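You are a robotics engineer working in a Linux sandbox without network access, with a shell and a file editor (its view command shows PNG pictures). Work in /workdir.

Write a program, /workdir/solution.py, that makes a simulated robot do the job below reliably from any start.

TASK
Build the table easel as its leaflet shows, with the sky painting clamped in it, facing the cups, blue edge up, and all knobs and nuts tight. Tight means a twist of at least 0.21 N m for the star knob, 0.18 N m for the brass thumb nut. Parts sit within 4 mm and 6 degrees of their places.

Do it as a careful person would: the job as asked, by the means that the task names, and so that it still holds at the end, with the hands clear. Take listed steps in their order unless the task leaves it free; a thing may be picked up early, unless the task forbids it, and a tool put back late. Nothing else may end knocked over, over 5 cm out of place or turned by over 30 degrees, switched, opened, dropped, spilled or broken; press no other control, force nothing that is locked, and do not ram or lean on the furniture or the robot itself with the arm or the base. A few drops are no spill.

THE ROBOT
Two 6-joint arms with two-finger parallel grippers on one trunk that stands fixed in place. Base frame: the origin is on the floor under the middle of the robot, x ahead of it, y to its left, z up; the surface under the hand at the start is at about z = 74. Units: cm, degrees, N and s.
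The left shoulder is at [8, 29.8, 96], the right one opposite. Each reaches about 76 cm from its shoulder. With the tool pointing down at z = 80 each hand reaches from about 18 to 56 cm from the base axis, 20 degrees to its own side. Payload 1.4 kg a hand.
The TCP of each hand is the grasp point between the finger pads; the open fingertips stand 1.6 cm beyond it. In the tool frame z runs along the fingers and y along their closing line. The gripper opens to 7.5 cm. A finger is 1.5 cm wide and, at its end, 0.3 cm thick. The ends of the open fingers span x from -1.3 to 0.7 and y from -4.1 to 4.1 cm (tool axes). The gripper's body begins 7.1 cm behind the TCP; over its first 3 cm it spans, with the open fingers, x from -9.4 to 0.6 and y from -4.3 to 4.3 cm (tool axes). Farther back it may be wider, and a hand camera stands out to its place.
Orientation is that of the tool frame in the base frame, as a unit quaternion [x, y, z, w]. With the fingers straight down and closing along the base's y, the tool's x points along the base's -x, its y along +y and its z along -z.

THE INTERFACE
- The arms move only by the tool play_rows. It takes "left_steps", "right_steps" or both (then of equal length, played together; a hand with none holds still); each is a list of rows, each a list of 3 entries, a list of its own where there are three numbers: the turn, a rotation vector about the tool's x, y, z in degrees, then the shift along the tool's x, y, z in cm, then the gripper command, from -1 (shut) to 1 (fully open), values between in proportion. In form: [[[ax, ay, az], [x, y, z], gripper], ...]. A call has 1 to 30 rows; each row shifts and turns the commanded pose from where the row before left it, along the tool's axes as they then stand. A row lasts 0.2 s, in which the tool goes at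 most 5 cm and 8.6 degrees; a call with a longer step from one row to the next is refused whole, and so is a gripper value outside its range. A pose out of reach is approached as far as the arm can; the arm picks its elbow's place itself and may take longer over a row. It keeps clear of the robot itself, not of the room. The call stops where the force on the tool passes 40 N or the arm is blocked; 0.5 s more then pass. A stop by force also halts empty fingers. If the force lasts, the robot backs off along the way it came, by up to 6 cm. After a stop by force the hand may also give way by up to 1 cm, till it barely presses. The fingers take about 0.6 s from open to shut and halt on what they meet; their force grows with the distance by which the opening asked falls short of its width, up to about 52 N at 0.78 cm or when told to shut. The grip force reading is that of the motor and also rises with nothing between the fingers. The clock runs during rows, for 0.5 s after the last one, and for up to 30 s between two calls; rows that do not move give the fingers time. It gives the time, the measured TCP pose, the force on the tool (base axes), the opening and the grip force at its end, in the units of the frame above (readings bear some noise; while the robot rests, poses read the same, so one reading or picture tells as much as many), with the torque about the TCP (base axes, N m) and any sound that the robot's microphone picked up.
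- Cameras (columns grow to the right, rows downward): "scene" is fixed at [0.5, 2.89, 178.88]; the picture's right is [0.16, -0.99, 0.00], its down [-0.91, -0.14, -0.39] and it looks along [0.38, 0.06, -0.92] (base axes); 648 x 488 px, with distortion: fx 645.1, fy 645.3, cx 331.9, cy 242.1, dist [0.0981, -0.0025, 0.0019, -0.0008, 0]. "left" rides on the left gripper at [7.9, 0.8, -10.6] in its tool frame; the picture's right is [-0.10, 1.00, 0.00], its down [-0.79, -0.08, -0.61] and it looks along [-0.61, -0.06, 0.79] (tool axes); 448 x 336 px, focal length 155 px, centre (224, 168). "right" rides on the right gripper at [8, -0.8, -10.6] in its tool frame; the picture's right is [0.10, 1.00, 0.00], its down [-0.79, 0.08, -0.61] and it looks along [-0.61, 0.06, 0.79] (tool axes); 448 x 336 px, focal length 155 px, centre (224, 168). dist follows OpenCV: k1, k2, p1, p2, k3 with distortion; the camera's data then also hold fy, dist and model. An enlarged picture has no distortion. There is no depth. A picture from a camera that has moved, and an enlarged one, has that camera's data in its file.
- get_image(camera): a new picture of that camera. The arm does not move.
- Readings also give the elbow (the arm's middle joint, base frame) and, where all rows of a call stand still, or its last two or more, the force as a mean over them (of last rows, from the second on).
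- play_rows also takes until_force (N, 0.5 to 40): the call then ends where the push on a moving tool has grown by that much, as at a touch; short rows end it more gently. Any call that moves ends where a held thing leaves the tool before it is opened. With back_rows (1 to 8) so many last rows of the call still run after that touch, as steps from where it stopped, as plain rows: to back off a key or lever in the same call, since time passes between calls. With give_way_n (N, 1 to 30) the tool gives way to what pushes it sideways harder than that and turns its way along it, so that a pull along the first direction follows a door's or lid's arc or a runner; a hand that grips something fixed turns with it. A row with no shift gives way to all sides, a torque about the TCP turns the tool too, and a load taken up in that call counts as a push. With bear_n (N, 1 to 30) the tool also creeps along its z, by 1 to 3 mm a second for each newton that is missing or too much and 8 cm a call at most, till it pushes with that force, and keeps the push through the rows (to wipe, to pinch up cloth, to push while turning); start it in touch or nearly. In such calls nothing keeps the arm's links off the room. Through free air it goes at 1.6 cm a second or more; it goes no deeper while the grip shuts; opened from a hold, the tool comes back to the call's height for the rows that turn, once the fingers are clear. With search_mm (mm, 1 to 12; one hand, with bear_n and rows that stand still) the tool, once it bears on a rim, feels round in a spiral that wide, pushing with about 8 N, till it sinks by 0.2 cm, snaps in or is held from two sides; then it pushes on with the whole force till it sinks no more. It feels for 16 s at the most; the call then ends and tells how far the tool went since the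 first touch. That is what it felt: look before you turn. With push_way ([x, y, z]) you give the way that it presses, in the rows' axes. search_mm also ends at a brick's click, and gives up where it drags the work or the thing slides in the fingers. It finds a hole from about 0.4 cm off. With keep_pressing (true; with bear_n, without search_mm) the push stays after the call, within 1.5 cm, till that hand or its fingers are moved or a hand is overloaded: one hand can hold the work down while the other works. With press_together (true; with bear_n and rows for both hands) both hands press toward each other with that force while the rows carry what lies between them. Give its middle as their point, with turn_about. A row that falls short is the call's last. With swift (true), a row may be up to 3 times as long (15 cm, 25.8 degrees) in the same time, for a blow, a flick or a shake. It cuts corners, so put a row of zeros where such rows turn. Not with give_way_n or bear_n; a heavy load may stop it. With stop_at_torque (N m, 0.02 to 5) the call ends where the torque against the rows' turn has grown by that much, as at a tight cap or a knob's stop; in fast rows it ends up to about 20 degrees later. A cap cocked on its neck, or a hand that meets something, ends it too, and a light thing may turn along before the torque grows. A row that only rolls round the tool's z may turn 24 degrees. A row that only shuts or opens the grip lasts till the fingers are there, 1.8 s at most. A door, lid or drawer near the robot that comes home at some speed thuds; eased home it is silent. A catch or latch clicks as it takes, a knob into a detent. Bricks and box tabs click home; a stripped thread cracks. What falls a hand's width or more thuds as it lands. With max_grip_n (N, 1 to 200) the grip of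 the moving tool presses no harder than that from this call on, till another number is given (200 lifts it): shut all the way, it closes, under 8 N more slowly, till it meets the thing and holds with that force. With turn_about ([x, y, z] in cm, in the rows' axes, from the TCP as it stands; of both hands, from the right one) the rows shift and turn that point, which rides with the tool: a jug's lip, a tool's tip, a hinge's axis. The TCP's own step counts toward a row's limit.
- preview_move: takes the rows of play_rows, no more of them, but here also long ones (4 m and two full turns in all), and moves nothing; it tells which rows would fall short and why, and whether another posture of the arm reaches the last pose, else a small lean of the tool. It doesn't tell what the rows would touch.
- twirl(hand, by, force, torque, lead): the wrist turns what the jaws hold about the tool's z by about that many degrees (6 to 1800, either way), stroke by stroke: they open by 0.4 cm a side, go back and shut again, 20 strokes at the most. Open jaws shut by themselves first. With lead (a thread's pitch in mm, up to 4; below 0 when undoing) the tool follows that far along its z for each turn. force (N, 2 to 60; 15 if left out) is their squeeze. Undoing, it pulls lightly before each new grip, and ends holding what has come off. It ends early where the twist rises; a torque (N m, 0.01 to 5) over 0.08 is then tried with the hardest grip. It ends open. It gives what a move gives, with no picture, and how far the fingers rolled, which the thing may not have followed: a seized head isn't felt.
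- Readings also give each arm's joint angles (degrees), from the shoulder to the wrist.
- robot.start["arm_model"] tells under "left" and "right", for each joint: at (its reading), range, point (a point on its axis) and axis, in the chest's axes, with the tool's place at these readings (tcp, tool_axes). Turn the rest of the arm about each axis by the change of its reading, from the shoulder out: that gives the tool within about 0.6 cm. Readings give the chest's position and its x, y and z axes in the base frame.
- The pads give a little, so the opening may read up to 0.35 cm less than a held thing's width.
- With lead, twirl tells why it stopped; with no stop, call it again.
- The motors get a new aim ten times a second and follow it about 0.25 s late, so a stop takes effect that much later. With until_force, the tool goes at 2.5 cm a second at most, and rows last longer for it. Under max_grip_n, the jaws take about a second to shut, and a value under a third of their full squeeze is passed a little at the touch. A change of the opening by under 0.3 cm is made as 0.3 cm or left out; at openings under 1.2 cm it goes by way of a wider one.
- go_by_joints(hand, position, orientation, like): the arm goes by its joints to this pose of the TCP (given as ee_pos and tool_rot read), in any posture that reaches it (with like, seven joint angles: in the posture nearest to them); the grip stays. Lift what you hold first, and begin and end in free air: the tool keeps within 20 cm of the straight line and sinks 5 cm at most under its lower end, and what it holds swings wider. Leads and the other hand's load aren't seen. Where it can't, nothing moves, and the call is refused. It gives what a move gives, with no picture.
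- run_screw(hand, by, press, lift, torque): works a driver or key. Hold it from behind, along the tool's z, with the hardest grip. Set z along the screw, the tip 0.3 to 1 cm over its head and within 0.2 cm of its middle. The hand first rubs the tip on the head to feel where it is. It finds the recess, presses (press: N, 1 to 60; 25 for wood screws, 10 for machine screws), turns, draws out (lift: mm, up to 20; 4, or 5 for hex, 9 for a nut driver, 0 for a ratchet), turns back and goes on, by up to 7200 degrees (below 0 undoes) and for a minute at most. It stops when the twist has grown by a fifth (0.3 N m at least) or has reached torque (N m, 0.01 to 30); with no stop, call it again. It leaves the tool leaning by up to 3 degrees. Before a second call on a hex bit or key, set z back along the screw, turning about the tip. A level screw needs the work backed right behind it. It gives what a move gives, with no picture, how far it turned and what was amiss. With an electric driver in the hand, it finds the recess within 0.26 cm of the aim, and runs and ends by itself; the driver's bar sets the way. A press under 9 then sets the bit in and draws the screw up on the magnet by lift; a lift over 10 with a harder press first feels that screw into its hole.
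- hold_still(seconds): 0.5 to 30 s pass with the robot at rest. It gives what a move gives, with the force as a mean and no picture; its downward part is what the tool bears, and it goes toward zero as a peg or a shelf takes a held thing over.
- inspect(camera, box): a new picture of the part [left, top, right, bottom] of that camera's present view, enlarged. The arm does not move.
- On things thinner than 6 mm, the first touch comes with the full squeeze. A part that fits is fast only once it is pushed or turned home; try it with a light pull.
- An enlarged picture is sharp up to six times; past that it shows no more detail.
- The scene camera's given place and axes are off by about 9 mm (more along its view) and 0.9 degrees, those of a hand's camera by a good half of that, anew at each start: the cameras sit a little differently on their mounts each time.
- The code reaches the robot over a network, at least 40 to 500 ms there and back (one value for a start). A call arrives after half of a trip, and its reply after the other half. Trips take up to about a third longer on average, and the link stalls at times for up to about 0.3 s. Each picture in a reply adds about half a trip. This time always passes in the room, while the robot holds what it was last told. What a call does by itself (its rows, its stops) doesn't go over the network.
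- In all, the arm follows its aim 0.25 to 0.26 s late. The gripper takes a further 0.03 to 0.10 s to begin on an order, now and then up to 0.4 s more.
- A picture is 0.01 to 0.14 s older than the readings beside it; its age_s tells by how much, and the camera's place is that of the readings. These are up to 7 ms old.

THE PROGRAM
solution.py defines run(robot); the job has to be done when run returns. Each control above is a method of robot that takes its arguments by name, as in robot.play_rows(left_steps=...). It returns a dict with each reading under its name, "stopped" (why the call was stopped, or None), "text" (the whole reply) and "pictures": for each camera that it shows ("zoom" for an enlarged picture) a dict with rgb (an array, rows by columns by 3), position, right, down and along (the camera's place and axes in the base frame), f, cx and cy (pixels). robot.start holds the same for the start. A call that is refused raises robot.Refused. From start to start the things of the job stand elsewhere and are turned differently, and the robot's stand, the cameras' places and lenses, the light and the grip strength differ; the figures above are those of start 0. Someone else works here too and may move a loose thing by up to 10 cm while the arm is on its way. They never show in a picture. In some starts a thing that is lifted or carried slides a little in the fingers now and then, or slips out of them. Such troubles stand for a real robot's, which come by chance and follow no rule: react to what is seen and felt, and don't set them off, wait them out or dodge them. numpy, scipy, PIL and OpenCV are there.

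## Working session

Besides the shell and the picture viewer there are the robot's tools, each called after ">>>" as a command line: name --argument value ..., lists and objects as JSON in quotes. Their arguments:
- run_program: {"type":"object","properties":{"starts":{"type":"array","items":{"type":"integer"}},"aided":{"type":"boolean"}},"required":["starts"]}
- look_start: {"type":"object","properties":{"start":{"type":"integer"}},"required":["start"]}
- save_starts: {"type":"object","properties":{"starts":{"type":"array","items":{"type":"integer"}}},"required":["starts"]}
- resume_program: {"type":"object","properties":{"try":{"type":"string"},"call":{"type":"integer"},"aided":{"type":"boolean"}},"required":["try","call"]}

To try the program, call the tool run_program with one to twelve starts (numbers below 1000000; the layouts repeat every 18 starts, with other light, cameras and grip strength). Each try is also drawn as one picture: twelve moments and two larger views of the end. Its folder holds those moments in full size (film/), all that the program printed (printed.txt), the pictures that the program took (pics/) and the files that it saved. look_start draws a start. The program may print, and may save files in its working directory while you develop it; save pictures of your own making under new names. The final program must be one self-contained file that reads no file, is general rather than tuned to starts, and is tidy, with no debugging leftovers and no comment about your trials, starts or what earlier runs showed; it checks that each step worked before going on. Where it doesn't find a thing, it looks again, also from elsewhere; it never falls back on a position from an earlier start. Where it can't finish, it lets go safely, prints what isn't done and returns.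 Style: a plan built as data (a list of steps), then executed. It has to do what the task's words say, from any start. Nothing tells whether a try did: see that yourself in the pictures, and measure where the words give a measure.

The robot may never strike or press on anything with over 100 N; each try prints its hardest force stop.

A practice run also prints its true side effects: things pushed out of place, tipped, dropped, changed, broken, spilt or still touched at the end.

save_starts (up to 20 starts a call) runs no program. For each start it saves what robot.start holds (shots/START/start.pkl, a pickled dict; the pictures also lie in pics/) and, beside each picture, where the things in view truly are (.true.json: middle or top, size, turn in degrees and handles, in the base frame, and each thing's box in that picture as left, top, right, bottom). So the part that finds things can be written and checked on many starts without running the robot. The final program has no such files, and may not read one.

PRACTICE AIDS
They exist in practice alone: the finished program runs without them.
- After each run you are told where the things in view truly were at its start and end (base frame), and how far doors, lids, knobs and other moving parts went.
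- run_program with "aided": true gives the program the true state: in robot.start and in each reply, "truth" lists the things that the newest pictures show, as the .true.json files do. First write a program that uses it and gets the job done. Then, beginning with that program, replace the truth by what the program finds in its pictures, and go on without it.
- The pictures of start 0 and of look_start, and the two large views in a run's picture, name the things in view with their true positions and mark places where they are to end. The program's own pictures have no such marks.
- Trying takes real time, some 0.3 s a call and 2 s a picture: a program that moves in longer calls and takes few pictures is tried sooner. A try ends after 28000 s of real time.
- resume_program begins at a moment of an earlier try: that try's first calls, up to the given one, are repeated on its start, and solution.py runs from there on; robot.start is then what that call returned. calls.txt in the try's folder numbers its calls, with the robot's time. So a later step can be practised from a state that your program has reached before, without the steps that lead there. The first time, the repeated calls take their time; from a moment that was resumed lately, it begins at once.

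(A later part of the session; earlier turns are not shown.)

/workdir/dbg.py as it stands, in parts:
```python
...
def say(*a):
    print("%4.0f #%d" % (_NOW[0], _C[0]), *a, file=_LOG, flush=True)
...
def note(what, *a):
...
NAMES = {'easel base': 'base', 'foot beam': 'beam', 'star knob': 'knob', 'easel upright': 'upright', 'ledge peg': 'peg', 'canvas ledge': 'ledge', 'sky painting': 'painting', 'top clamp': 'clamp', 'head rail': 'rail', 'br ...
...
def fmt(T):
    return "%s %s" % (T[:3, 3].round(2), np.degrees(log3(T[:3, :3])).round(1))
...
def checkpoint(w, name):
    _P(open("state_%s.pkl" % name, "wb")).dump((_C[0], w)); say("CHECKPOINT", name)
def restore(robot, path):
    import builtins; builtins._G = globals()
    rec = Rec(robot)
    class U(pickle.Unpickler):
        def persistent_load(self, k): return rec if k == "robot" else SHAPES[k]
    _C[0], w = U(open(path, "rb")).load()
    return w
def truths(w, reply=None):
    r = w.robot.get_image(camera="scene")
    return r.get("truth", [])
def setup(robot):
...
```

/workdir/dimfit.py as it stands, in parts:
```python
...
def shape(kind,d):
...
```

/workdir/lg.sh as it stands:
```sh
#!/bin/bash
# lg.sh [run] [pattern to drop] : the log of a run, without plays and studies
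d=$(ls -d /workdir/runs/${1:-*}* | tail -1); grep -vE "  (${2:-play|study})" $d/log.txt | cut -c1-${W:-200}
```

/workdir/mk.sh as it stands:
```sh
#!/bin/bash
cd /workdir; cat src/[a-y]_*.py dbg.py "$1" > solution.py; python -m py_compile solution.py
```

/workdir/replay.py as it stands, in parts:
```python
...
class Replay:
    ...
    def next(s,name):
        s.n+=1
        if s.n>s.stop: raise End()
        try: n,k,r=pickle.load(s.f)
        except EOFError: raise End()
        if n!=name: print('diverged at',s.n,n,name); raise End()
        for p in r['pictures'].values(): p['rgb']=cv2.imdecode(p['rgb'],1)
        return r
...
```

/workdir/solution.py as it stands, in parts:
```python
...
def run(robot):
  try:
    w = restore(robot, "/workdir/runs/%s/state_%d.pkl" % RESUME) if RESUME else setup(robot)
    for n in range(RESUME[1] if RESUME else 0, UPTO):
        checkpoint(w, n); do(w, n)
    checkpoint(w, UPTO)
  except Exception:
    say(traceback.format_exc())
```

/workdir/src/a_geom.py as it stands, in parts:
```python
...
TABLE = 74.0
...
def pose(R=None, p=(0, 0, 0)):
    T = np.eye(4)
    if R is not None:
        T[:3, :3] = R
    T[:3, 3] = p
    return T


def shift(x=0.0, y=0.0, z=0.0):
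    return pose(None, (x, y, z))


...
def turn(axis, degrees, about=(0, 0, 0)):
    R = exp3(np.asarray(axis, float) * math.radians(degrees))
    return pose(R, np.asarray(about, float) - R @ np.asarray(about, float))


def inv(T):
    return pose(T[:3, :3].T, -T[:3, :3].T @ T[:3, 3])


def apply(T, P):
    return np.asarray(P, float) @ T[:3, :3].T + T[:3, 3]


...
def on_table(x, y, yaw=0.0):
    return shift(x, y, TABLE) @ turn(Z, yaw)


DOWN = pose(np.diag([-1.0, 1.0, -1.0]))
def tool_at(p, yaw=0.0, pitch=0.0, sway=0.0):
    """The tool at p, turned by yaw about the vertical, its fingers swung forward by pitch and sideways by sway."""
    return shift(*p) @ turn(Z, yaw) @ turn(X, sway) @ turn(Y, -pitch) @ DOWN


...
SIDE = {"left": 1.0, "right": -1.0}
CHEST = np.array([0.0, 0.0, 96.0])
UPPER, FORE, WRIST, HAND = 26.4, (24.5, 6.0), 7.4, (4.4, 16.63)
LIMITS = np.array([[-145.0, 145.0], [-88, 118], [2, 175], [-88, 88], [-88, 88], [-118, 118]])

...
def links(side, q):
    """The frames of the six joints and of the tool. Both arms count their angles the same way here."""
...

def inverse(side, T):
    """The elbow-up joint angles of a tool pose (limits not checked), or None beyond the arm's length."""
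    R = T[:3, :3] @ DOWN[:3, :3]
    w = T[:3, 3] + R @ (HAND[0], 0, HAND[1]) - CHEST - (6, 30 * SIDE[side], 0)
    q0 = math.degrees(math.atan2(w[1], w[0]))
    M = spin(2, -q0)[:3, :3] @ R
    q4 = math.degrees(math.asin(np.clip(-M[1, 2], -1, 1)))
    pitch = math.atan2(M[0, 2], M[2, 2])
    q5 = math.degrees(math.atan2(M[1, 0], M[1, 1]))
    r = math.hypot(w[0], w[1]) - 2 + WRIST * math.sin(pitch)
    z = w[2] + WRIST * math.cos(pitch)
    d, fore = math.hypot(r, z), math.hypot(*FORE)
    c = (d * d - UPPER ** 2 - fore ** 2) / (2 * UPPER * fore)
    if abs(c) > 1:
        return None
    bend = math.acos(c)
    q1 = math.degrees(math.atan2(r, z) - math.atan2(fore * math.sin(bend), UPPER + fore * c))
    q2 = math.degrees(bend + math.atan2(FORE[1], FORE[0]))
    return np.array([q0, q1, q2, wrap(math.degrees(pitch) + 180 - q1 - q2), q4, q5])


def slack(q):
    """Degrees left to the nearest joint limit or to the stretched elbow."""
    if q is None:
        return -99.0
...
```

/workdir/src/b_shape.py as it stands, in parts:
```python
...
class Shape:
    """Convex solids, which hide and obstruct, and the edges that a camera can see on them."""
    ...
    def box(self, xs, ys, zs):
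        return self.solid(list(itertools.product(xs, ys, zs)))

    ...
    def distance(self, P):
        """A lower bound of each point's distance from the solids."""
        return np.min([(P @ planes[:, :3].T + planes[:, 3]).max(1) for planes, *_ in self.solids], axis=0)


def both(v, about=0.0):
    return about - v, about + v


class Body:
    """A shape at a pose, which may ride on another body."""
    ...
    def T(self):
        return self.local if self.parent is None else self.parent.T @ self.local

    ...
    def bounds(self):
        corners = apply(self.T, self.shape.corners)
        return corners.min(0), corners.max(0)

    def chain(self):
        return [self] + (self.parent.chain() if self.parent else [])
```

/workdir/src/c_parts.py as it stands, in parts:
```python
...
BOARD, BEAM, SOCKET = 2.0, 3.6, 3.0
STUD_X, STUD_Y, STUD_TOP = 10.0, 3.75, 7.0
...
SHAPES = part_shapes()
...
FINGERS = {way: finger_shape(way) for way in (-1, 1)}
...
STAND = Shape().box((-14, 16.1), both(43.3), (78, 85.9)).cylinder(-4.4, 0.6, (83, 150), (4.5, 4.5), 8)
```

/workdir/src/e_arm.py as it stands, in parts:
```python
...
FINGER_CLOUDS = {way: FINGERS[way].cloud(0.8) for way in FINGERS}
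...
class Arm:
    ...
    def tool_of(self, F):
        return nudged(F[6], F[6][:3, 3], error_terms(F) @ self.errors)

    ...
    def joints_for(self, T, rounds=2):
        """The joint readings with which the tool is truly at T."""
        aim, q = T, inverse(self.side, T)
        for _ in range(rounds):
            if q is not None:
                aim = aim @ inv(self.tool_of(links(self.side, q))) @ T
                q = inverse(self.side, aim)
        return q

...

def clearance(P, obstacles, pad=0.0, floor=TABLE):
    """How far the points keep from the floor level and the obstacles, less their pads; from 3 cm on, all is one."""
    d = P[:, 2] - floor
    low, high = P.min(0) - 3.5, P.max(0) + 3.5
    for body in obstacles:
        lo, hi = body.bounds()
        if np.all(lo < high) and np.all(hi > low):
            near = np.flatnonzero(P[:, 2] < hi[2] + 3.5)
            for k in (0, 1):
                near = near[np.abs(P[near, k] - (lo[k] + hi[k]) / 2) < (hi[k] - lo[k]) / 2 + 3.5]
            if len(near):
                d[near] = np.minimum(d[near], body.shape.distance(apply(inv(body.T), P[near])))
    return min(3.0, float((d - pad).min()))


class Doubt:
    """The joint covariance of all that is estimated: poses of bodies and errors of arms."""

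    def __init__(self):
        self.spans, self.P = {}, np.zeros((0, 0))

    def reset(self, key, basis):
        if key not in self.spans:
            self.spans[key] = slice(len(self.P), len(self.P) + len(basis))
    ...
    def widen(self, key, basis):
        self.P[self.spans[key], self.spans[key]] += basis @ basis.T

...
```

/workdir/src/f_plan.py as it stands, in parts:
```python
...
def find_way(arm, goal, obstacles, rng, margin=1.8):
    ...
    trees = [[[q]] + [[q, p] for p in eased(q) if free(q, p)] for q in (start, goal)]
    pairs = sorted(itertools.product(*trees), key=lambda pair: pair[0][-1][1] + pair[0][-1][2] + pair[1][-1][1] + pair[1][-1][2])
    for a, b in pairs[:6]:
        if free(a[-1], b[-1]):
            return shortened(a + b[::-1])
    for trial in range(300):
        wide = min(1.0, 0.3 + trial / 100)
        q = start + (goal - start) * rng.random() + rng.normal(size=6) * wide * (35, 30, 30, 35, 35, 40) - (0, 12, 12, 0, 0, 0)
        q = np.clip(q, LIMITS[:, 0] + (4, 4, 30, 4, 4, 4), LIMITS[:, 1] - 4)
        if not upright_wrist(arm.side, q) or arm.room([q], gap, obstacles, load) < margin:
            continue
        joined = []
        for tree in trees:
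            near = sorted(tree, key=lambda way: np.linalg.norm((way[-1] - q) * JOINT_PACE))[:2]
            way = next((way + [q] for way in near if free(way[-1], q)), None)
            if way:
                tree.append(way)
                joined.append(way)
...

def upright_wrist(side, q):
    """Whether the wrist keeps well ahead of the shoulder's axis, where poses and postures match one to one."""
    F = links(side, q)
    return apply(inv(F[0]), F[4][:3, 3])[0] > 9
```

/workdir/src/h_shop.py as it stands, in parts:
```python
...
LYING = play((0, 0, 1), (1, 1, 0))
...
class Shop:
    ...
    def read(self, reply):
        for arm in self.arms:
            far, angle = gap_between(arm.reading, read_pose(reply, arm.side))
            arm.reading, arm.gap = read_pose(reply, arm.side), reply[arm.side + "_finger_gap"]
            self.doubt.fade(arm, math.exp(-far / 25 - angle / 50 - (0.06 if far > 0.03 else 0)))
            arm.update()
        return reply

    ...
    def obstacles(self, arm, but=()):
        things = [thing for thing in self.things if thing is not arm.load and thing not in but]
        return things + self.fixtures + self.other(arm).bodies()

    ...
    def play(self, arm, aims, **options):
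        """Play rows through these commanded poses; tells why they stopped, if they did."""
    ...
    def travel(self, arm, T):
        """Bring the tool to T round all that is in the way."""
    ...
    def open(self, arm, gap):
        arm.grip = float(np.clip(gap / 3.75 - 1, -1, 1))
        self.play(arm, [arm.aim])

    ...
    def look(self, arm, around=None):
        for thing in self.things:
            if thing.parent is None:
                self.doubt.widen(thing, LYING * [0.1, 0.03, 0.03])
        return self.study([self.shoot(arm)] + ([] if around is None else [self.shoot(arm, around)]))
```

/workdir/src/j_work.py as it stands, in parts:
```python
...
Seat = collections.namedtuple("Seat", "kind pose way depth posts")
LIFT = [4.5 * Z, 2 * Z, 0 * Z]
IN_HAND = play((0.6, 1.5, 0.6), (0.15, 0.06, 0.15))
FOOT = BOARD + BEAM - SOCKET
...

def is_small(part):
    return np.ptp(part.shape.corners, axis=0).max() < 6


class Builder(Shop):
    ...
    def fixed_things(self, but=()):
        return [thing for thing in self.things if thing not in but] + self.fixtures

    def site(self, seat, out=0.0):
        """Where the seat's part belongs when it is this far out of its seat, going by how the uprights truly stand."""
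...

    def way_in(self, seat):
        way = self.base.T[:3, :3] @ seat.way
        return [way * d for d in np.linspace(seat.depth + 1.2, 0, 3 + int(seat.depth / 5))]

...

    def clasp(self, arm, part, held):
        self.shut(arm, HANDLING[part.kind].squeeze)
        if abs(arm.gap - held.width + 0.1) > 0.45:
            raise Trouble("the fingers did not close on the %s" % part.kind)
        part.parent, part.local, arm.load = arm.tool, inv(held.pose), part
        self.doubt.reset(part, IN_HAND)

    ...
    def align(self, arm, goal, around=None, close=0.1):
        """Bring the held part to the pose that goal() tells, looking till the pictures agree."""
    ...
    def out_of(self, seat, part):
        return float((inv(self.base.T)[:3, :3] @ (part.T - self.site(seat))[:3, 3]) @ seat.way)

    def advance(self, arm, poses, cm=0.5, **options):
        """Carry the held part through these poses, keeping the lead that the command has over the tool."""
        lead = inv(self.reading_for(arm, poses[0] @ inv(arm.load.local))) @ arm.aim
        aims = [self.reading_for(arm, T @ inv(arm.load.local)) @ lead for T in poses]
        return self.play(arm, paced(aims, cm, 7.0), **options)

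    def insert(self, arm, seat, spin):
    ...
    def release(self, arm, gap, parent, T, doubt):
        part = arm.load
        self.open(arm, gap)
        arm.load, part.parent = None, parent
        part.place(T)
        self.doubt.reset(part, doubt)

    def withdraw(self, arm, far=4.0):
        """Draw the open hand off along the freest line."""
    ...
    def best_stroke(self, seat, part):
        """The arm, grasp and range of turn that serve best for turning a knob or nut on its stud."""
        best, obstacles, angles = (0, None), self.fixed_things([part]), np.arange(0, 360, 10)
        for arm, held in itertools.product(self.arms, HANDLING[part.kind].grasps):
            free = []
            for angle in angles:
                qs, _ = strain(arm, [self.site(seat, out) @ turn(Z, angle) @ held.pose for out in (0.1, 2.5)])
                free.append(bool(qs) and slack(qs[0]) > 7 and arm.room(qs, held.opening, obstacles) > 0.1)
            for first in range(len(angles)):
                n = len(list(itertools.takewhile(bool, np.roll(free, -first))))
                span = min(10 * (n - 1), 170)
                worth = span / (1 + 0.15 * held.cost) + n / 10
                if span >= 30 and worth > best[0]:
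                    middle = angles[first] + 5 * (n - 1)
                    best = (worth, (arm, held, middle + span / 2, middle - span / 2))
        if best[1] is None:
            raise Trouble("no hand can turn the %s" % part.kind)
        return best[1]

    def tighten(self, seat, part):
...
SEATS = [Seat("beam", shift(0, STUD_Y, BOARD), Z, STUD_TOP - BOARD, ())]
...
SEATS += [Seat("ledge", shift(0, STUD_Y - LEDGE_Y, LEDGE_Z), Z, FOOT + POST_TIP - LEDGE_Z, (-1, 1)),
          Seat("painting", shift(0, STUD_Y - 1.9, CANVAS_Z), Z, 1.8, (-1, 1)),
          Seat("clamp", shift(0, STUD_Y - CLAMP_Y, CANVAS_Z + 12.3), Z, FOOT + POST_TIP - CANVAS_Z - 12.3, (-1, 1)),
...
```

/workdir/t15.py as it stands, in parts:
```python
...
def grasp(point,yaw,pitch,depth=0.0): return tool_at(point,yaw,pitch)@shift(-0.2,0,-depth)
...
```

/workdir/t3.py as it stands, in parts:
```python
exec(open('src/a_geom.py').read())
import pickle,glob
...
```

```bash
cd /workdir; python - <<'E'
s=open('src/a_geom.py').read()
old=s[s.index("def inverse("):]
new='''def inverse(side, T):
    """The elbow-up joint angles of tool poses; the limits are not checked, and the arm is straight for one too far."""
    R = T[..., :3, :3] @ DOWN[:3, :3]
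    w = T[..., :3, 3] + R @ (HAND[0], 0, HAND[1]) - CHEST - (6, 30 * SIDE[side], 0)
    q0 = np.arctan2(w[..., 1], w[..., 0])
    c, s = np.cos(q0)[..., None], np.sin(q0)[..., None]
    ahead, aside = c * R[..., 0, :] + s * R[..., 1, :], c * R[..., 1, :] - s * R[..., 0, :]
    pitch = np.arctan2(ahead[..., 2], R[..., 2, 2])
    r = np.hypot(w[..., 0], w[..., 1]) - 2 + WRIST * np.sin(pitch)
    z = w[..., 2] + WRIST * np.cos(pitch)
    fore = math.hypot(*FORE)
    bend = np.arccos(np.clip((r * r + z * z - UPPER ** 2 - fore ** 2) / (2 * UPPER * fore), -1, 1))
    q1 = np.arctan2(r, z) - np.arctan2(fore * np.sin(bend), UPPER + fore * np.cos(bend))
    q2 = bend + math.atan2(FORE[1], FORE[0])
    q4, q5 = -np.arcsin(np.clip(aside[..., 2], -1, 1)), np.arctan2(aside[..., 0], aside[..., 1])
    return np.degrees(np.stack([q0, q1, q2, (pitch - q1 - q2) % (2 * np.pi) - np.pi, q4, q5], -1))


def slack(q):
    """Degrees left to a joint limit, to the stretched elbow, or till the wrist is over the shoulder."""
    a = np.radians(np.cumsum(q[..., 1:4], -1))
    ahead = UPPER * np.sin(a[..., 0]) + FORE[0] * np.sin(a[..., 1]) - FORE[1] * np.cos(a[..., 1]) + WRIST * np.sin(a[..., 2])
    return np.minimum(np.minimum(q - LIMITS[:, 0], LIMITS[:, 1] - q).min(-1), 3 * (ahead - 6))
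'''
s=s.replace(old,new).replace("[-88, 118], [2, 175]","[-88, 118], [24, 175]")
open('src/a_geom.py','w').write(s)
s=open('src/e_arm.py').read()
s=s.replace('''            if q is not None:
                aim = aim @ inv(self.tool_of(links(self.side, q))) @ T
                q = inverse(self.side, aim)
''','''            aim = aim @ inv(self.tool_of(links(self.side, q))) @ T
            q = inverse(self.side, aim)
''')
open('src/e_arm.py','w').write(s)
s=open('src/f_plan.py').read()
s=s[:s.index("\n\ndef upright_wrist")]
s=s.replace("LIMITS[:, 0] + (4, 4, 30, 4, 4, 4)","LIMITS[:, 0] + 4").replace("if not upright_wrist(arm.side, q) or","if slack(q) < 3 or")
open('src/f_plan.py','w').write(s)
s=open('src/h_shop.py').read()
s=s.replace("if thing is not arm.load and thing not in but]","if arm.load not in thing.chain() and thing not in but]")
open('src/h_shop.py','w').write(s)
E
cat > src/i_grasp.py <<'E'


# ---------------------------------------------------------------- choosing how to hold a part

class Grasp:
    """The tool in a part's axes, the part's width between the pads, the opening to come with, and a cost."""

    def __init__(self, pose, width, opening, cost):
        self.pose, self.width, self.opening, self.cost = pose, width, opening, cost


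def pinch(point, pitch, level, depth=0.7):
    """The tool with the point between its pads, depth beyond the TCP, raised or lowered till the fingers reach the level."""
    G = tool_at(point, 0, pitch) @ shift(-0.1, 0, -depth)
    return shift(z=level - apply(G, FINGERS[1].corners)[:, 2].min()) @ G


def across(width, opening, places, level, pitches, extra=0):
    """Grasps across a part that lies along x, from both of its ends' sides; the first place and pitch are the best."""
    return [Grasp(turn(Z, yaw) @ pinch((x, 0, 0), pitch, level), width, opening,
                  extra + abs(x - places[0]) / 4 + abs(pitch - pitches[0]) / 30)
            for yaw in (0, 180) for x in places for pitch in pitches]


def about(width, opening, level, pitches, extra=0):
    """Grasps of a round part; the first pitch is the best."""
    return [Grasp(pinch((0, 0, 0), pitch, level), width, opening, extra + abs(pitch - pitches[0]) / 20) for pitch in pitches]


def moved(T, grasps):
    return [Grasp(T @ g.pose, g.width, g.opening, g.cost) for g in grasps]


def turns(step):
    return np.array([turn(Z, angle) for angle in range(0, 360, step)])


ROUND, TWO_WAYS, ONE_WAY = turns(15), turns(180), turns(360)
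LAID = turn(X, 90) @ turn(Z, 90)
Handling = collections.namedtuple("Handling", "turns squeeze grasps")
HANDLING = {
    "base": Handling(ONE_WAY, 60, moved(shift(0, STUD_Y, BOARD), across(4, 5.6, (0,), 0.6, (0, 15, -15, 30)))),
    "beam": Handling(TWO_WAYS, 60, across(4, 5.0, (0,), 1.4, (0, 15, 30, -15))[:4]),
    "knob": Handling(ROUND, 60, about(3.05, 4.4, 0.25, (0, 15, 30, 45))),
    "upright": Handling(TWO_WAYS, 60, [Grasp(LAID @ pinch((z, 0, 0), pitch, -0.55), 1.8, 2.6, abs(z - 9) / 3 + abs(pitch + 20) / 15)
                                       for z in (9, 11, 13) for pitch in (-30, -20, -12, 0)]),
    "peg": Handling(ROUND, 60, about(1.4, 2.8, 3.05, (-30, -42, -20, -10, 0, 15, 30, 45))),
    "ledge": Handling(ONE_WAY, 60, across(5.6, 6.8, (-8.9,), 0.2, (47, 43, 51)) + across(5.6, 6.8, (0, -4), 0.3, (0, 20, -20))),
    "painting": Handling(ONE_WAY, 30, across(1.8, 3.4, (0, -4), 11.2, (20, 32, 45)) + across(1.8, 3.4, (-7.5,), 11.0, (45, 60), 2)),
    "clamp": Handling(ONE_WAY, 60, across(5.8, 7.0, (0, -3, -5.5), 0.3, (15, 0, 30, 45))),
    "rail": Handling(TWO_WAYS, 60, across(2.4, 3.8, (0, -2.5, -5), 0.2, (15, 0, 30, 45))[:12]),
    "nut": Handling(ROUND, 60, about(2.6, 4.0, 0.3, (25, 35, 45, 12, 0))),
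    "cup": Handling(ROUND, 12, about(4.2, 5.8, 1.6, (30, 45, 15, 0))),
}
NUDGE, YIELDING = 0.9, ("beam", "upright", "ledge", "clamp", "rail", "knob", "nut", "cup")
LIFT = np.array([shift(z=height) for height in (4.5, 2, 0)])
Option = collections.namedtuple("Option", "cost arm grasp pose")


def strain(arm, tools):
    """How hard runs of tool poses (along the last axis but two) are on the arm; infinite where it can't do them."""
    q = inverse(arm.side, tools)
    lens = (tools @ arm.camera.local[:, 3])[..., :3]
    barred = (STAND.distance(lens.reshape(-1, 3)).reshape(lens.shape[:-1]) < 1.5) | (lens[..., 2] < TABLE + 1.2)
    least = np.where(barred, -1, slack(q)).min(-1)
    return np.where(least < 0, np.inf, np.maximum(0, 30 - least) ** 2 / 120 + np.abs(q[..., -1, 4:]) @ (1 / 90, 1 / 200))


def ease(arm, held, kind, poses, offsets):
    """The cost of this grasp for each of the part's poses and each of its like turns, obstacles aside."""
    return strain(arm, offsets @ (poses[..., None, :, :] @ HANDLING[kind].turns @ held.pose)[..., None, :, :])


def only_nudges(arm, qs, gap, obstacles):
    """Whether the fingertips go free, so that their sloping backs at most edge a loose part aside."""
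    firm = [body for body in obstacles if body.parent or body.kind not in YIELDING]
    tips = np.vstack([cloud[cloud[:, 2] > 0.8] + (0, way * gap / 2, 0) for way, cloud in FINGER_CLOUDS.items()])
    tips = np.vstack([apply(arm.tool_of(links(arm.side, q)), tips) for q in qs])
    return clearance(tips, obstacles, floor=0) > 0.15 and arm.room(qs, gap, firm, floor=TABLE - 0.6) > 0


def best_turn(arm, held, kind, T, offsets, obstacles):
    """The best of the like turns of a part at T for this grasp, with the hand going through the offsets."""
    best, costs = Option(math.inf, arm, held, None), ease(arm, held, kind, T, offsets)
    for k in np.argsort(costs):
        if costs[k] >= best.cost:
            break
        qs = [arm.joints_for(offset @ T @ HANDLING[kind].turns[k] @ held.pose, 1) for offset in offsets]
        if slack(np.array(qs)).min() < 2:
            continue
        room = arm.room(qs[-1:], held.opening, obstacles, floor=TABLE - 0.6)
        if room > -NUDGE:
            room = min(room, arm.room(qs[:-1], held.opening, obstacles, floor=TABLE - 0.6))
        cost = costs[k] + 4 * max(0, 0.7 - room)
        if cost < best.cost and (room > 0 or room > -NUDGE and only_nudges(arm, qs, held.opening, obstacles)):
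            best = Option(cost, arm, held, T @ HANDLING[kind].turns[k])
    return best


def options(arms, kind, T, offsets, obstacles):
    """For each arm and grasp that can serve, the best way to hold a part at T."""
    found = (best_turn(arm, held, kind, T, offsets, obstacles) for arm in arms for held in HANDLING[kind].grasps)
    return {(option.arm, option.grasp): option for option in found if option.pose is not None}


def best_pair(picks, puts):
    """The cost, pick and put of the best grasp that serves at both ends."""
    pairs = [(picks[key].cost + puts[key].cost + key[1].cost, picks[key], puts[key]) for key in picks if key in puts]
    return min(pairs, key=lambda pair: pair[0], default=(math.inf, None, None))
E
python - <<'E'
s=open('/workdir/src/j_work.py').read()
old=s[s.index("    def way_in("):s.index("    def clasp(")]
new='''    def puts(self, seat, obstacles):
        return options(self.arms, seat.kind, self.site(seat), way_in(seat, self.base.T), obstacles)

    def picks(self, part, obstacles):
        return options(self.arms, part.kind, part.T, LIFT, [body for body in obstacles if part not in body.chain()])

    def loose(self, kind=None):
        return [thing for thing in self.things if thing.parent is None and thing is not self.base and kind in (None, thing.kind)]

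    def free_spots(self, part, poses, obstacles, margin):
        """Which of the poses leave the margin between the part and the obstacles."""
        cloud = part.shape.cloud(2.0)
        P = (poses[:, None, :3, :3] @ cloud[:, :, None])[..., 0] + poses[:, None, :3, 3]
        return distances(P.reshape(-1, 3), obstacles).reshape(len(poses), -1).min(1) > margin

    def plan_relay(self, part, puts, now, then):
        """A pick and a put on the table, after which the part can be taken with one of the grasps of puts."""
        now, then = ([body for body in bodies if body is not part] for bodies in (now, then))
        picks = self.picks(part, now)
        if not picks or not puts:
            return math.inf, None, None
        rest = REST.get(part.kind, np.eye(4))
        yaws = range(0, 360 // len(HANDLING[part.kind].turns), 15)
        spots = np.array([on_table(x, y, yaw) @ rest for x in range(21, 58, 3) for y in range(-39, 52, 3) for yaw in yaws])
        ends = []
        for keys in (picks, puts):
            best = sorted(keys, key=lambda key: keys[key].cost + key[1].cost)
            best = [key for arm in self.arms for key in [key for key in best if key[0] is arm][:4]]
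            ends.append((best, np.array([keys[key].cost + key[1].cost + ease(*key, part.kind, spots, LIFT[::2]).min(1) for key in best])))
        costs = ends[0][1].min(0) + ends[1][1].min(0) + np.linalg.norm(spots[:, :3, 3] - part.T[:3, 3], axis=1) / 40
        order = np.argsort(costs)[:np.isfinite(costs).sum()]
        best, tried = (math.inf, None, None), 0
        for k in order[self.free_spots(part, spots[order], now + then + [self.apron()], 2.5)] if len(order) else []:
            if costs[k] > best[0] - 1 or tried > 60:
                break
            tried += 1
            give, take = (keys[each[:, k].argmin()] for keys, each in ends)
            put = best_turn(*give, part.kind, spots[k], LIFT, now)
            cost = picks[give].cost + put.cost + best_turn(*take, part.kind, spots[k], LIFT, then).cost + puts[take].cost
            if cost + give[1].cost + take[1].cost < best[0]:
                best = (cost + give[1].cost + take[1].cost, picks[give], put)
        return best

    def apron(self):
        return Body("room", APRON, self.base.T)

    def plan_place(self, seats):
        """Where the easel had best stand for the work that is left: the cost, a pick and a put."""
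        others = [body for body in self.fixed_things() if self.base not in body.chain()]
        parts = {kind: iter(self.loose(kind)) for kind in HANDLING}
        jobs = [(seat, self.picks(next(parts[seat.kind]), others)) for seat in seats]
        here, picks = self.base.T, self.picks(self.base, others)
        spots = np.array([on_table(x, y, yaw) for x in range(32, 47, 2) for y in range(-8, 27, 2) for yaw in range(-130, -49, 10)])
        spots = np.r_[[here], spots[self.free_spots(self.base, spots, others, 1.5)]]
        costs = 2 * np.min([np.full(len(spots), np.inf)] + [ease(*key, "base", spots, LIFT)[:, 0] for key in picks], 0) + 5
        costs[0] = 0

        def fetching(seat, key, found):
            return key[1].cost + (min(found[key].cost, RELAY) if key in found else RELAY + 20 * (seat.kind == "painting"))

        totals = costs.copy()
        for seat, found in jobs:
            runs = np.array([shift(*(seat.way * out)) @ seat.pose for out in (seat.depth + 1.2, 0)])
            totals += np.minimum(40, np.min([fetching(seat, (arm, held), found) + strain(
                arm, spots[:, None, None] @ runs @ HANDLING[seat.kind].turns[::2, None] @ held.pose).min(1)
                for arm in self.arms for held in HANDLING[seat.kind].grasps], 0))
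        best = (math.inf, None, None)
        for _ in range(12):
            k = totals.argmin()
            if totals[k] > best[0] - 3:
                break
            cost, pick, put = best_pair(picks, options(self.arms, "base", spots[k], LIFT, others)) if k else (0, None, None)
            cost += 5 * (k > 0)
            ghosts = [Body(thing.kind, thing.shape, spots[k] @ inv(here) @ thing.T, FIRM) for thing in self.things if self.base in thing.chain()]
            each = []
            for seat, found in jobs:
                if cost < best[0]:
                    puts = options(self.arms, seat.kind, spots[k] @ seat.pose, way_in(seat, spots[k]), others + ghosts)
                    each.append(min([40] + [put.cost + fetching(seat, key, found) for key, put in puts.items()]))
                    cost += each[-1]
                    ghosts.append(Body(seat.kind, SHAPES[seat.kind], spots[k] @ seat.pose, FIRM))
            note("place", fmt(spots[k]), round(totals[k], 1), round(cost, 1), np.round(each, 1))
            best = min(best, (cost, pick, put), key=lambda item: item[0])
            totals[np.r_[k == 0, np.abs(spots[1:] - spots[k])[:, :2].max(1) @ (10, 0, 0, 1) < 3]] = np.inf
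        return best

    def put_down(self, arm, part, T):
        self.travel(arm, shift(z=4.5) @ T @ inv(part.local))
        self.doubt.widen(part, IN_HAND)
        self.align(arm, lambda: shift(z=1.0) @ T, None, 0.15)
        self.advance(arm, [shift(z=height) @ T for height in (1.0, -0.15)], 0.3)
        self.release(arm, arm.gap + 1.3, None, T, LYING * (1.5, 0.3, 0.3))
        self.withdraw(arm)
        self.look(arm)

    def shift_part(self, part, pick, put):
        self.pick(part, pick)
        self.put_down(pick.arm, part, put.pose)

'''
s=s.replace(old,new)
s=s.replace("LIFT = [4.5 * Z, 2 * Z, 0 * Z]\n","""RELAY = 8.0
FIRM = Body("table", None, np.eye(4))
REST = {"upright": shift(0, -13.1, 0.9) @ turn(X, -90)}
APRON = Shape().box(both(14), (-10, 8), (0, 30))
""")
s=s.replace("def is_small(","""def way_in(seat, base):
    \"\"\"The offsets through which a part comes to its seat.\"\"\"
    return np.array([shift(*(base[:3, :3] @ seat.way * out)) for out in np.linspace(seat.depth + 1.2, 0, 3 + int(seat.depth / 5))])


def is_small(""")
old=s[s.index("            free = []\n"):s.index("            for first in range(len(angles))")]
new='''            tools = np.array([[self.site(seat, out) @ turn(Z, angle) @ held.pose for out in (2.5, 0.1)] for angle in angles])
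            free = np.isfinite(strain(arm, tools))
            for k in np.flatnonzero(free):
                qs = np.array([arm.joints_for(T, 1) for T in tools[k]])
                free[k] = np.all(slack(qs) > (2, 7)) and arm.room(qs, held.opening, obstacles) > 0.1
'''
s=s.replace(old,new)
open('/workdir/src/j_work.py','w').write(s)
s=open('/workdir/src/e_arm.py').read()
old=s[s.index("def clearance("):s.index("class Doubt")]
new='''def distances(P, obstacles):
    """How far each point keeps from the obstacles; from 3.5 cm on, all is one."""
    d = np.full(len(P), 3.5)
    low, high = P.min(0) - 3.5, P.max(0) + 3.5
    for body in obstacles:
        lo, hi = body.bounds()
        if np.all(lo < high) and np.all(hi > low):
            near = np.flatnonzero(P[:, 2] < hi[2] + 3.5)
            for k in (0, 1):
                near = near[np.abs(P[near, k] - (lo[k] + hi[k]) / 2) < (hi[k] - lo[k]) / 2 + 3.5]
            if len(near):
                d[near] = np.minimum(d[near], body.shape.distance(apply(inv(body.T), P[near])))
    return d


def clearance(P, obstacles, pad=0.0, floor=TABLE):
    """How far the points keep from the floor level and the obstacles, less their pads."""
    return float((np.minimum(distances(P, obstacles), P[:, 2] - floor) - pad).min())


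'''
s=s.replace(old,new)
open('/workdir/src/e_arm.py','w').write(s)
E
cat > exp5.py <<'E'
RESUME = None
UPTO = 15
def do(w, n):
    seat = SEATS[n]
    if n == 3:
        t0 = _time.time(); c, pick, put = w.plan_place(SEATS[3:]); say("base", c, _time.time() - t0, put and fmt(put.pose))
        if pick: w.shift_part(w.base, pick, put)
        ghosts = []; parts = {kind: iter(w.loose(kind)) for kind in HANDLING}; used = []
        for s in SEATS[3:]:
            part = next(parts[s.kind]); then = w.fixed_things(used) + ghosts
            puts = w.puts(s, [b for b in then if b is not part]); c = best_pair(w.picks(part, then), puts)[0]
            if c > RELAY + 2 and s.kind != "painting":
                c2, pick, put = w.plan_relay(part, puts, w.fixed_things(), then); say("relay", s.kind, "%.1f %.1f" % (c, c2), pick and pick.arm.side, put and fmt(put.pose))
                if c2 + 5 < c: w.shift_part(part, pick, put)
            ghosts.append(Body(s.kind, SHAPES[s.kind], w.site(s), FIRM)); used.append(part)
    for _ in range(2):
        now = w.fixed_things()
        c, pick, put, part = min([best_pair(w.picks(p, now), w.puts(seat, w.fixed_things([p]))) + (p,) for p in w.loose(seat.kind)], key=lambda o: o[0])
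        if pick: break
        c2, pick, put = w.plan_relay(part, w.puts(seat, w.fixed_things([part])), now, now); say("late relay", seat.kind, c2, pick and pick.arm.side, put and fmt(put.pose))
        w.shift_part(part, pick, put)
    say("choose", seat.kind, "%.1f" % c, pick.arm.side, HANDLING[seat.kind].grasps.index(pick.grasp))
    w.pick(part, pick); arm = pick.arm
    spin = inv(w.site(seat)) @ put.pose
    rest = {"knob": 0.7, "nut": 0.5}.get(seat.kind, 0)
    w.insert(arm, seat._replace(pose=shift(z=rest) @ seat.pose, depth=seat.depth - rest), spin)
    doubt = play((1, 1, 1), (.03, .03, .3)) if seat.kind == "upright" else play(0.5, (.1, .1, .3))
    w.release(arm, min(pick.grasp.opening, pick.grasp.width + 1.2), w.base, w.site(seat, w.out_of(seat, part)) @ spin, doubt)
    w.doubt.widen(w.base, LYING * (0.5, 0.1, 0.1))
    w.withdraw(arm); w.look(arm)
    if seat.kind == "upright": w.posts[int(np.sign(seat.pose[0, 3]))] = part
    say("seated", seat.kind, fmt(inv(seat.pose @ spin) @ part.local), [(t["centre"], t["yaw"], t["tilt"]) for t in truths(w) if NAMES[t["name"]] in (seat.kind, "base")])
    if rest: w.tighten(seat, part)
def run(robot):
  try:
    w = restore(robot, "/workdir/runs/%s/state_%d.pkl" % RESUME) if RESUME else setup(robot)
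    for n in range(RESUME[1] if RESUME else 0, UPTO):
        checkpoint(w, n); do(w, n)
    checkpoint(w, UPTO)
  except Exception:
    say(traceback.format_exc())
E
./mk.sh exp5.py; K='place|choose|stroke|relay|Trouble|Error|File|base' python fake.py 12
```

```text
== 12 26s
  28 #10 choose beam 2.6 left 0
  43 #23 choose knob 0.6 left 0
  59 #36 stroke left [0.1 0.  1.8] [  0. 180.   0.] 530.0 360.0
  81 #47 choose knob 1.1 left 0
  97 #60 stroke left [-0.08  0.    1.93] [  0. 165.   0.] 500.0 330.0
 117 #71 place [34. 14. 74.] [  0.   0. -50.] 46.9 102.3 [ 3.4  8.   4.9 10.2 11.4  3.7  9.2  1.6  0.9  0.8 40.   2.8]
 117 #71 place [38. 12. 74.] [  0.   0. -50.] 47.3 58.4 [3.4 7.9 5.  5.  9.7 3.7 9.2 1.6 0.9 0.8 3.2 2.7]
 117 #71 place [32. 10. 74.] [  0.   0. -60.] 47.3 62.0 [ 3.4  8.2  5.  40. ]
 117 #71 place [38. 16. 74.] [  0.   0. -50.] 47.9 58.8 [3.1 7.5 5.1 5.2 9.5 3.8 9.5 1.9 0.9 0.8 3.2 2.8]
 117 #71 place [32. 14. 74.] [  0.   0. -60.] 47.9 61.5 [ 3.2  7.8  5.  40. ]
 117 #71 place [42. 14. 74.] [  0.   0. -50.] 48.8 57.9 [3.  7.3 5.2 5.6 8.8 3.7 9.8 1.9 0.9 0.8 2.7 2.7]
 117 #71 place [36. 14. 74.] [  0.   0. -60.] 49.1 60.7 [2.7 6.9 5.7 5.8 9.1 3.9 9.9 2.  1.1 0.9 4.4 2.8]
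 117 #71 place [32. 12. 74.] [  0.   0. -70.] 49.6 96.0 [ 2.6  7.8 40.  40. ]
 117 #71 place [40. 14. 74.] [  0.   0. -60.] 52.1 60.5 [ 2.3  6.2  6.5  7.5  8.9  3.9 10.3  2.   1.1  0.9  2.6  2.8]
 117 #71 place [36. 12. 74.] [  0.   0. -70.] 53.9 59.2 [ 2.1  6.9  7.9  9.5  9.5  3.9 10.4  2.   1.3]
 117 #71 place [32. 16. 74.] [  0.   0. -70.] 54.5 96.4 [ 2.2  8.7 40.  40. ]
 117 #71 base 57.9009261569909 11.74879240989685 [42. 14. 74.] [  0.   0. -50.]
 128 #83 relay ledge inf 2.9 left [45. 48. 74.] [0. 0. 0.]
 141 #95 relay clamp inf 2.8 right [ 36. -12.  74.] [  0.   0. -45.]
 162 #108 relay nut inf inf None None
 162 #108 choose upright 2.1 left 1
 185 #122 choose upright 2.7 left 1
 209 #137 choose peg 5.5 left 7
 230 #151 choose peg 7.4 left 7
 254 #166 choose ledge 1.4 left 2
 288 #182 choose painting 4.6 left 12
 314 #197 choose clamp 1.8 left 2
 336 #210 choose rail 1.9 left 3
 356 #224 choose nut 4.0 left 2
 377 #238 stroke left [-0.32  0.    1.97] [  0. 145.   0.] 460.0 330.0
 397 #249 late relay nut 5.061704411557434 right [54.  0. 74.] [ 0.  0. 30.]
 421 #263 choose nut 1.2 left 1
 446 #278 stroke left [-0.42  0.    1.89] [  0. 135.   0.] 450.0 330.0
 465 #289 choose cup 2.6 left 1
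 483 #302 choose cup 2.6 right 1
```

>>> run_program --starts '[12]' --aided true

```text
start 12: the program ran to its end; ended at 388 s after 263 calls; force stops 0; side effects: easel knob1 is still touched; picture: runs/020_start12/film.png
truly, at the start (base frame, cm): easel base middle [40.6, 16.6, 77.5], turned -91.0 degrees; foot beam middle [22.0, 17.4, 75.8], turned -90.0 degrees; easel upright middle [41.8, 34.0, 74.9], turned -88.0 degrees; ledge peg middle [60.2, -1.2, 76.4], turned 69.0 degrees; dipper cup middle [25.9, -18.6, 75.7], turned 143.0 degrees; easel upright middle [35.6, 38.2, 74.9], turned -90.0 degrees; ledge peg middle [58.4, 4.7, 76.4], turned -95.0 degrees; dipper cup middle [36.3, -25.4, 75.7], turned 110.0 degrees; canvas ledge middle [35.6, 43.6, 76.0], turned 0.0 degrees; sky painting middle [49.1, -12.6, 81.3], turned -92.0 degrees; top clamp middle [39.5, -11.3, 75.1], turned 82.0 degrees; head rail middle [24.4, -5.4, 74.6], turned -92.0 degrees; star knob middle [31.4, -3.9, 74.7], turned 71.0 degrees; brass thumb nut middle [55.0, 15.6, 74.7], turned 171.0 degrees; star knob middle [29.3, 17.0, 74.7], turned 69.0 degrees; brass thumb nut middle [52.1, 2.7, 74.7], turned 126.0 degrees
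truly, at the end (base frame, cm): easel base middle [41.3, 17.5, 77.5], turned -96.0 degrees; foot beam middle [45.1, 17.3, 77.8], turned -96.0 degrees; easel upright middle [41.8, 34.0, 74.9], turned -88.0 degrees; ledge peg middle [60.2, -1.2, 76.4], turned 69.0 degrees; dipper cup middle [25.9, -18.6, 75.7], turned 143.0 degrees; easel upright middle [35.6, 38.2, 74.9], turned -90.0 degrees; ledge peg middle [58.4, 4.7, 76.4], turned -95.0 degrees; dipper cup middle [36.3, -25.4, 75.7], turned 110.0 degrees; canvas ledge middle [35.6, 43.6, 76.0], turned 0.0 degrees; sky painting middle [49.1, -12.6, 81.3], turned -92.0 degrees; top clamp middle [39.5, -11.3, 75.1], turned 82.0 degrees; head rail middle [24.4, -5.4, 74.6], turned -92.0 degrees; star knob middle [46.0, 27.1, 80.3], turned 90.0 degrees; brass thumb nut middle [55.0, 15.6, 74.7], turned 171.0 degrees; star knob middle [44.8, 6.5, 81.2], turned -161.0 degrees; brass thumb nut middle [52.1, 2.7, 74.7], turned 126.0 degrees
```

```bash
cd /workdir; ./lg.sh | grep -v "place\|align" | head -90
```

```text
  38 #18 CHECKPOINT 0
  38 #18 choose beam 2.9 left 0
  53 #32 lifted [ 0.07 -0.    0.06] [ 0.  -0.5  0.1]
  65 #42 entry 4.3 4.322231651058202 [-0.05 -0.02  4.32] [-0.2 -0.2  0.1]
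  68 #43 home 0.005063245239227853 [-0.16  0.04  0.01] [-0.1  0.2  0.2]
  68 #44 seen 0.04052680588775103 [-0.13  0.07  0.04] [-0.   0.2  0. ]
  71 #48 seated beam [-0.11  0.03  0.12] [-0.1  0.4 -0.2] [([40.6, 16.6, 77.5], -91.0, 0), ([44.4, 16.6, 77.8], -91.0, 0)]
  71 #48 CHECKPOINT 1
  71 #48 choose knob 2.6 left 0
  89 #65 lifted [-0.01  0.01  0.02] [-0.  -0.8 -0. ]
 102 #76 entry 0.0 0.05776831494056011 [0.17 0.05 0.06] [ 0.1 -0.2  0.1]
 103 #77 home -0.005749573654341588 [ 0.16  0.09 -0.01] [ 0.1 -0.1  0.1]
 103 #79 seen 0.04776149539716811 [ 0.14 -0.04  0.05] [ 0.3 -0.2  0.1]
 107 #83 seated knob [ 0.04 -0.06  0.91] [ 0.  0. -0.] [([40.6, 16.7, 77.5], -91.0, 0), ([44.6, 26.6, 81.1], 119.0, 0), ([29.3, 17.0, 74.7], 69.0, 0)]
 107 #83 stroke left [0.1 0.  1.8] [  0. 180.   0.] 535.0 365.0
 123 #94 turned 0 0.72 170 None [40.59 16.68 74.  ] [ -0.   -0.  -91.5] [[44.6, 26.6, 81.1, -51.0], [29.3, 17.0, 74.7, 69.0]]
 140 #102 turned 1 0.67 170 None [40.61 16.72 74.  ] [ -0.   -0.  -91.6] [[44.6, 26.7, 81.0, 140.0], [29.3, 17.0, 74.7, 69.0]]
 157 #110 turned 2 0.68 169 None [40.66 16.85 74.  ] [ -0.   -0.  -91.5] [[44.6, 26.7, 80.9, -29.0], [29.3, 17.0, 74.7, 69.0]]
 172 #118 turned 3 0.62 169 None [40.7  16.88 74.  ] [ -0.   -0.  -91.5] [[44.9, 26.9, 80.9, 162.0], [29.3, 17.0, 74.7, 69.0]]
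 190 #128 turned 4 0.57 169 None [40.82 17.08 74.  ] [ -0.   -0.  -92.2] [[45.0, 26.9, 80.8, -8.0], [29.3, 17.0, 74.7, 69.0]]
 207 #138 turned 5 0.5 169 None [40.89 17.13 74.  ] [ -0.   -0.  -92.4] [[45.1, 26.9, 80.7, -176.0], [29.3, 17.0, 74.7, 69.0]]
 223 #146 turned 6 0.44 169 None [40.95 17.15 74.  ] [ -0.   -0.  -92.7] [[45.3, 27.0, 80.7, 15.0], [29.3, 17.0, 74.7, 69.0]]
 241 #156 turned 7 0.38 169 None [41.05 17.28 74.  ] [ -0.   -0.  -93.2] [[45.4, 27.0, 80.6, -156.0], [29.3, 17.0, 74.7, 69.0]]
 256 #163 turned 8 0.32 169 None [41.09 17.31 74.  ] [ -0.   -0.  -93.5] [[45.5, 27.1, 80.6, 36.0], [29.3, 17.0, 74.7, 69.0]]
 272 #172 turned 9 0.27 170 None [41.14 17.37 74.  ] [ -0.   -0.  -93.8] [[45.6, 27.1, 80.5, -133.0], [29.3, 17.0, 74.7, 69.0]]
 288 #180 turned 10 0.2 170 None [41.23 17.42 74.  ] [ -0.   -0.  -94.2] [[45.7, 27.1, 80.5, 57.0], [29.3, 17.0, 74.7, 69.0]]
 307 #191 turned 11 0.14 170 None [41.29 17.45 74.  ] [ -0.   -0.  -94.4] [[45.8, 27.1, 80.4, -113.0], [29.3, 17.0, 74.7, 69.0]]
 327 #203 turned 12 0.08 153 stopped in row 25 (left hand): the torque grew by the amount asked; the commanded pose is now the measured one [41.36 17.47 74.  ] [ -0.   -0.  -94.6] [[45.8, 27.1, 80.3, 
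 338 #211 turned 13 0.02 4 stopped in row 3 (left hand): the torque grew by the amount asked; the commanded pose is now the measured one [41.36 17.48 74.  ] [ -0.   -0.  -94.7] [[46.0, 27.1, 80.3, 90.
 342 #213 CHECKPOINT 2
 342 #213 choose knob 2.0 left 0
 358 #229 lifted [-0.   -0.01  0.03] [ 0.  -0.6  0. ]
 376 #247 entry 0.0 0.5940809323982136 [-0.09 -0.08  0.59] [-0.2  0.2 -0.1]
 377 #248 home 0.5067331598800421 [-0.13 -0.06  0.51] [-0.2  0.3 -0.1]
 377 #250 seen 0.678721052891106 [-0.06 -0.1   0.68] [-0.3  0.3  0. ]
 380 #254 seated knob [-0.    0.    1.38] [0. 0. 0.] [([41.3, 17.5, 77.5], -96.0, 0), ([46.0, 27.1, 80.3], 90.0, 0), ([45.2, 6.3, 81.1], -125.0, 90)]
 380 #254 stroke left [0.1 0.  1.8] [  0. 180.   0.] 515.0 345.0
 388 #263 Traceback (most recent call last):
  File "solution.py", line 1545, in run
    checkpoint(w, n); do(w, n)
                      ~~^^^^^^
  File "solution.py", line 1540, in do
    if rest: w.tighten(seat, part)
             ~~~~~~~~~^^^^^^^^^^^^
  File "solution.py", line 1391, in tighten
    self.clasp(arm, part, held)
    ~~~~~~~~~~^^^^^^^^^^^^^^^^^
  File "solution.py", line 1270, in clasp
    raise Trouble("the fingers did not close on the %s" % part.kind)
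<run_path>.Trouble: the fingers did not close on the knob
```

```bash
cd /workdir; sed -n '/#229 lifted/,/#254 seated/p' runs/020_start12/log.txt | cut -c1-150; sed -n '/#203   play/,/#211 turned/p' runs/020_start12/log.txt | cut -c1-190; ls runs/020_start12/v*.jpg | tail -8
```

```text
 358 #229 lifted [-0.   -0.01  0.03] [ 0.  -0.6  0. ]
 364 #230   play l 24  [44.05  7.13 84.51] F [-0.8, 0.3, 0.6] M [0.05, 0.0, -0.06] gap 2.99 
 365 #231   play l 1  [44.04  7.17 84.29] F [-2.4, 1.4, -0.1] M [0.06, 0.0, -0.06] gap 2.99 
 366 #232   play l 1  [44.02  7.03 84.12] F [0.8, -0.4, 1.4] M [-0.02, 0.02, -0.06] gap 2.99 
 366 #234   study 44 base 0.94/420 beam 0.96/320 upright 0.97/95 peg 0.94/34 upright 0.97/118 peg 0.94/51 ledge 0.83/131 painting 0.88/125 clamp 0.93/
 366 #234 align [ 0.03 -0.04  0.1 ] [ 0.3 -0.2  0.1]
 367 #235   play l 1  [44.    7.09 83.35] F [3.4, -1.3, 0.1] M [0.03, 0.01, 0.0] gap 2.99 
 368 #236   play l 1  [44.03  7.02 83.27] F [-3.9, 1.5, -0.1] M [0.01, -0.01, 0.0] gap 2.99 
 369 #237   play l 1  [44.    6.97 83.27] F [-0.2, 0.9, -0.1] M [0.05, 0.03, -0.04] gap 2.99 
 369 #238   play l 1  [43.87  7.12 82.94] F [3.4, -1.9, 0.1] M [0.02, 0.03, 0.0] gap 2.99 
 370 #239   play l 1  [44.03  6.93 83.16] F [-0.2, 0.0, -1.8] M [-0.01, -0.03, 0.07] gap 2.99 
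 370 #241   study 45 base 0.92/415 beam 0.94/301 upright 0.96/98 peg 0.94/35 upright 0.98/116 peg 0.87/54 ledge 0.73/136 painting 0.89/123 clamp 0.93/
 370 #241 align [-0.02 -0.13 -0.04] [-0.2 -0.   0. ]
 372 #242   play l 1  [44.04  7.02 83.15] F [3.1, -1.2, -1.0] M [-0.01, -0.04, 0.04] gap 2.99 
 373 #243   play l 1  [43.81  7.05 83.07] F [3.6, -2.2, -0.6] M [0.05, 0.01, 0.02] gap 2.99 
 373 #244   play l 1  [43.99  7.01 83.22] F [-3.2, 1.4, -1.1] M [-0.01, -0.06, 0.02] gap 2.99 
 373 #246   study 46 base 0.92/416 beam 0.95/322 upright 0.97/100 peg 0.92/36 upright 0.97/116 peg 0.93/55 ledge 0.69/137 painting 0.88/123 clamp 0.95
 373 #246 align [-0.04 -0.04  0.04] [-0.1  0.1 -0.1]
 376 #247   play l 7  [44.    6.95 82.72] F [3.3, -0.8, 5.5] M [0.13, 0.02, 0.0] gap 2.99 
 376 #247 entry 0.0 0.5940809323982136 [-0.09 -0.08  0.59] [-0.2  0.2 -0.1]
 377 #248   play l 1 {'until_force': 12} [43.96  6.93 82.63] F [1.0, 1.0, 10.6] M [0.13, 0.03, 0.04] gap 2.99 
 377 #248 home 0.5067331598800421 [-0.13 -0.06  0.51] [-0.2  0.3 -0.1]
 377 #250   study 47 base 0.93/414 beam 0.97/322 upright 0.95/100 peg 0.95/37 upright 0.99/114 peg 0.95/61 ledge 0.63/136 painting 0.88/123 clamp 0.95
 377 #250 seen 0.678721052891106 [-0.06 -0.1   0.68] [-0.3  0.3  0. ]
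 378 #251   play l 1  [43.9   6.88 82.31] F [-0.5, -0.1, 1.9] M [-0.04, 0.03, -0.03] gap 4.28 
 380 #252   play l 7  [43.85  6.92 86.32] F [-0.3, -0.1, -1.5] M [-0.05, -0.02, 0.01] gap 4.28 
 380 #253   study 48 base 0.92/224 beam 0.82/95 upright 0.96/85 peg 0.90/29 upright 0.98/104 peg 0.92/25 ledge 0.67/121 painting 0.82/135 clamp 0.94/4
 380 #254 seated knob [-0.    0.    1.38] [0. 0. 0.] [([41.3, 17.5, 77.5], -96.0, 0), ([46.0, 27.1, 80.3], 90.0, 0), ([45.2, 6.3, 81.1], -125.0, 90)]
runs/020_start12/v043.jpg
runs/020_start12/v044.jpg
runs/020_start12/v045.jpg
runs/020_start12/v046.jpg
runs/020_start12/v047.jpg
runs/020_start12/v048.jpg
runs/020_start12/v049.jpg
runs/020_start12/v050.jpg
```

```bash
cd /workdir; python - <<'E'
import cv2,numpy as np
a=[cv2.imread('runs/020_start12/v%03d.jpg'%n)[:,448:] for n in (44,46,47)]
cv2.imwrite('tmp/a.png',cv2.resize(np.hstack(a),None,fx=1.4,fy=1.4,interpolation=cv2.INTER_CUBIC))
E
grep -E "#(19[89]|20[0-9]|21[01]) " runs/020_start12/log.txt | grep play | cut -c1-160
```

```text
 318 #198   play l 1  [45.73 27.03 81.46] F [-0.8, 1.0, 1.1] M [-0.01, 0.01, 0.0] gap 4.35 
 318 #199   play l 1  [45.73 27.03 81.46] F [-0.2, 0.2, 1.0] M [0.0, 0.04, -0.01] gap 4.35 
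 319 #200   play l 1  [45.72 27.03 81.45] F [-1.1, -0.7, 1.5] M [-0.02, 0.03, 0.0] gap 4.35 
 320 #201   play l 2 {'max_grip_n': 60} [45.73 27.05 81.37] F [1.8, 0.4, 1.7] M [0.05, 0.12, 0.0] gap 2.99 
 327 #202   play l 27 {'stop_at_torque': 0.3} [45.95 26.89 81.13] F [-5.6, 2.6, -0.4] M [-0.06, -0.22, -0.13] gap 2.99 stopped in row 25 (left hand): the torque
 328 #204   play l 1  [45.96 26.88 81.14] F [0.3, 0.0, -0.1] M [-0.03, -0.01, 0.01] gap 4.39 
 333 #205   play l 22  [45.67 27.05 81.34] F [3.6, -0.4, -0.8] M [0.04, 0.07, -0.01] gap 4.39 
 334 #206   play l 1  [45.69 27.02 81.43] F [3.3, -0.6, -1.0] M [-0.01, 0.01, 0.01] gap 4.39 
 335 #208   play l 1  [45.69 27.09 81.41] F [1.6, -0.6, -1.2] M [0.01, 0.02, -0.01] gap 4.39 
 336 #209   play l 2 {'max_grip_n': 60} [45.72 27.11 81.43] F [2.9, -0.2, 0.0] M [0.01, 0.3, 0.02] gap 3.03 
 338 #210   play l 27 {'stop_at_torque': 0.3} [45.92 27.08 81.41] F [5.9, 1.1, 0.8] M [0.0, 0.51, -0.11] gap 3.03 stopped in row 3 (left hand): the torque grew 
```

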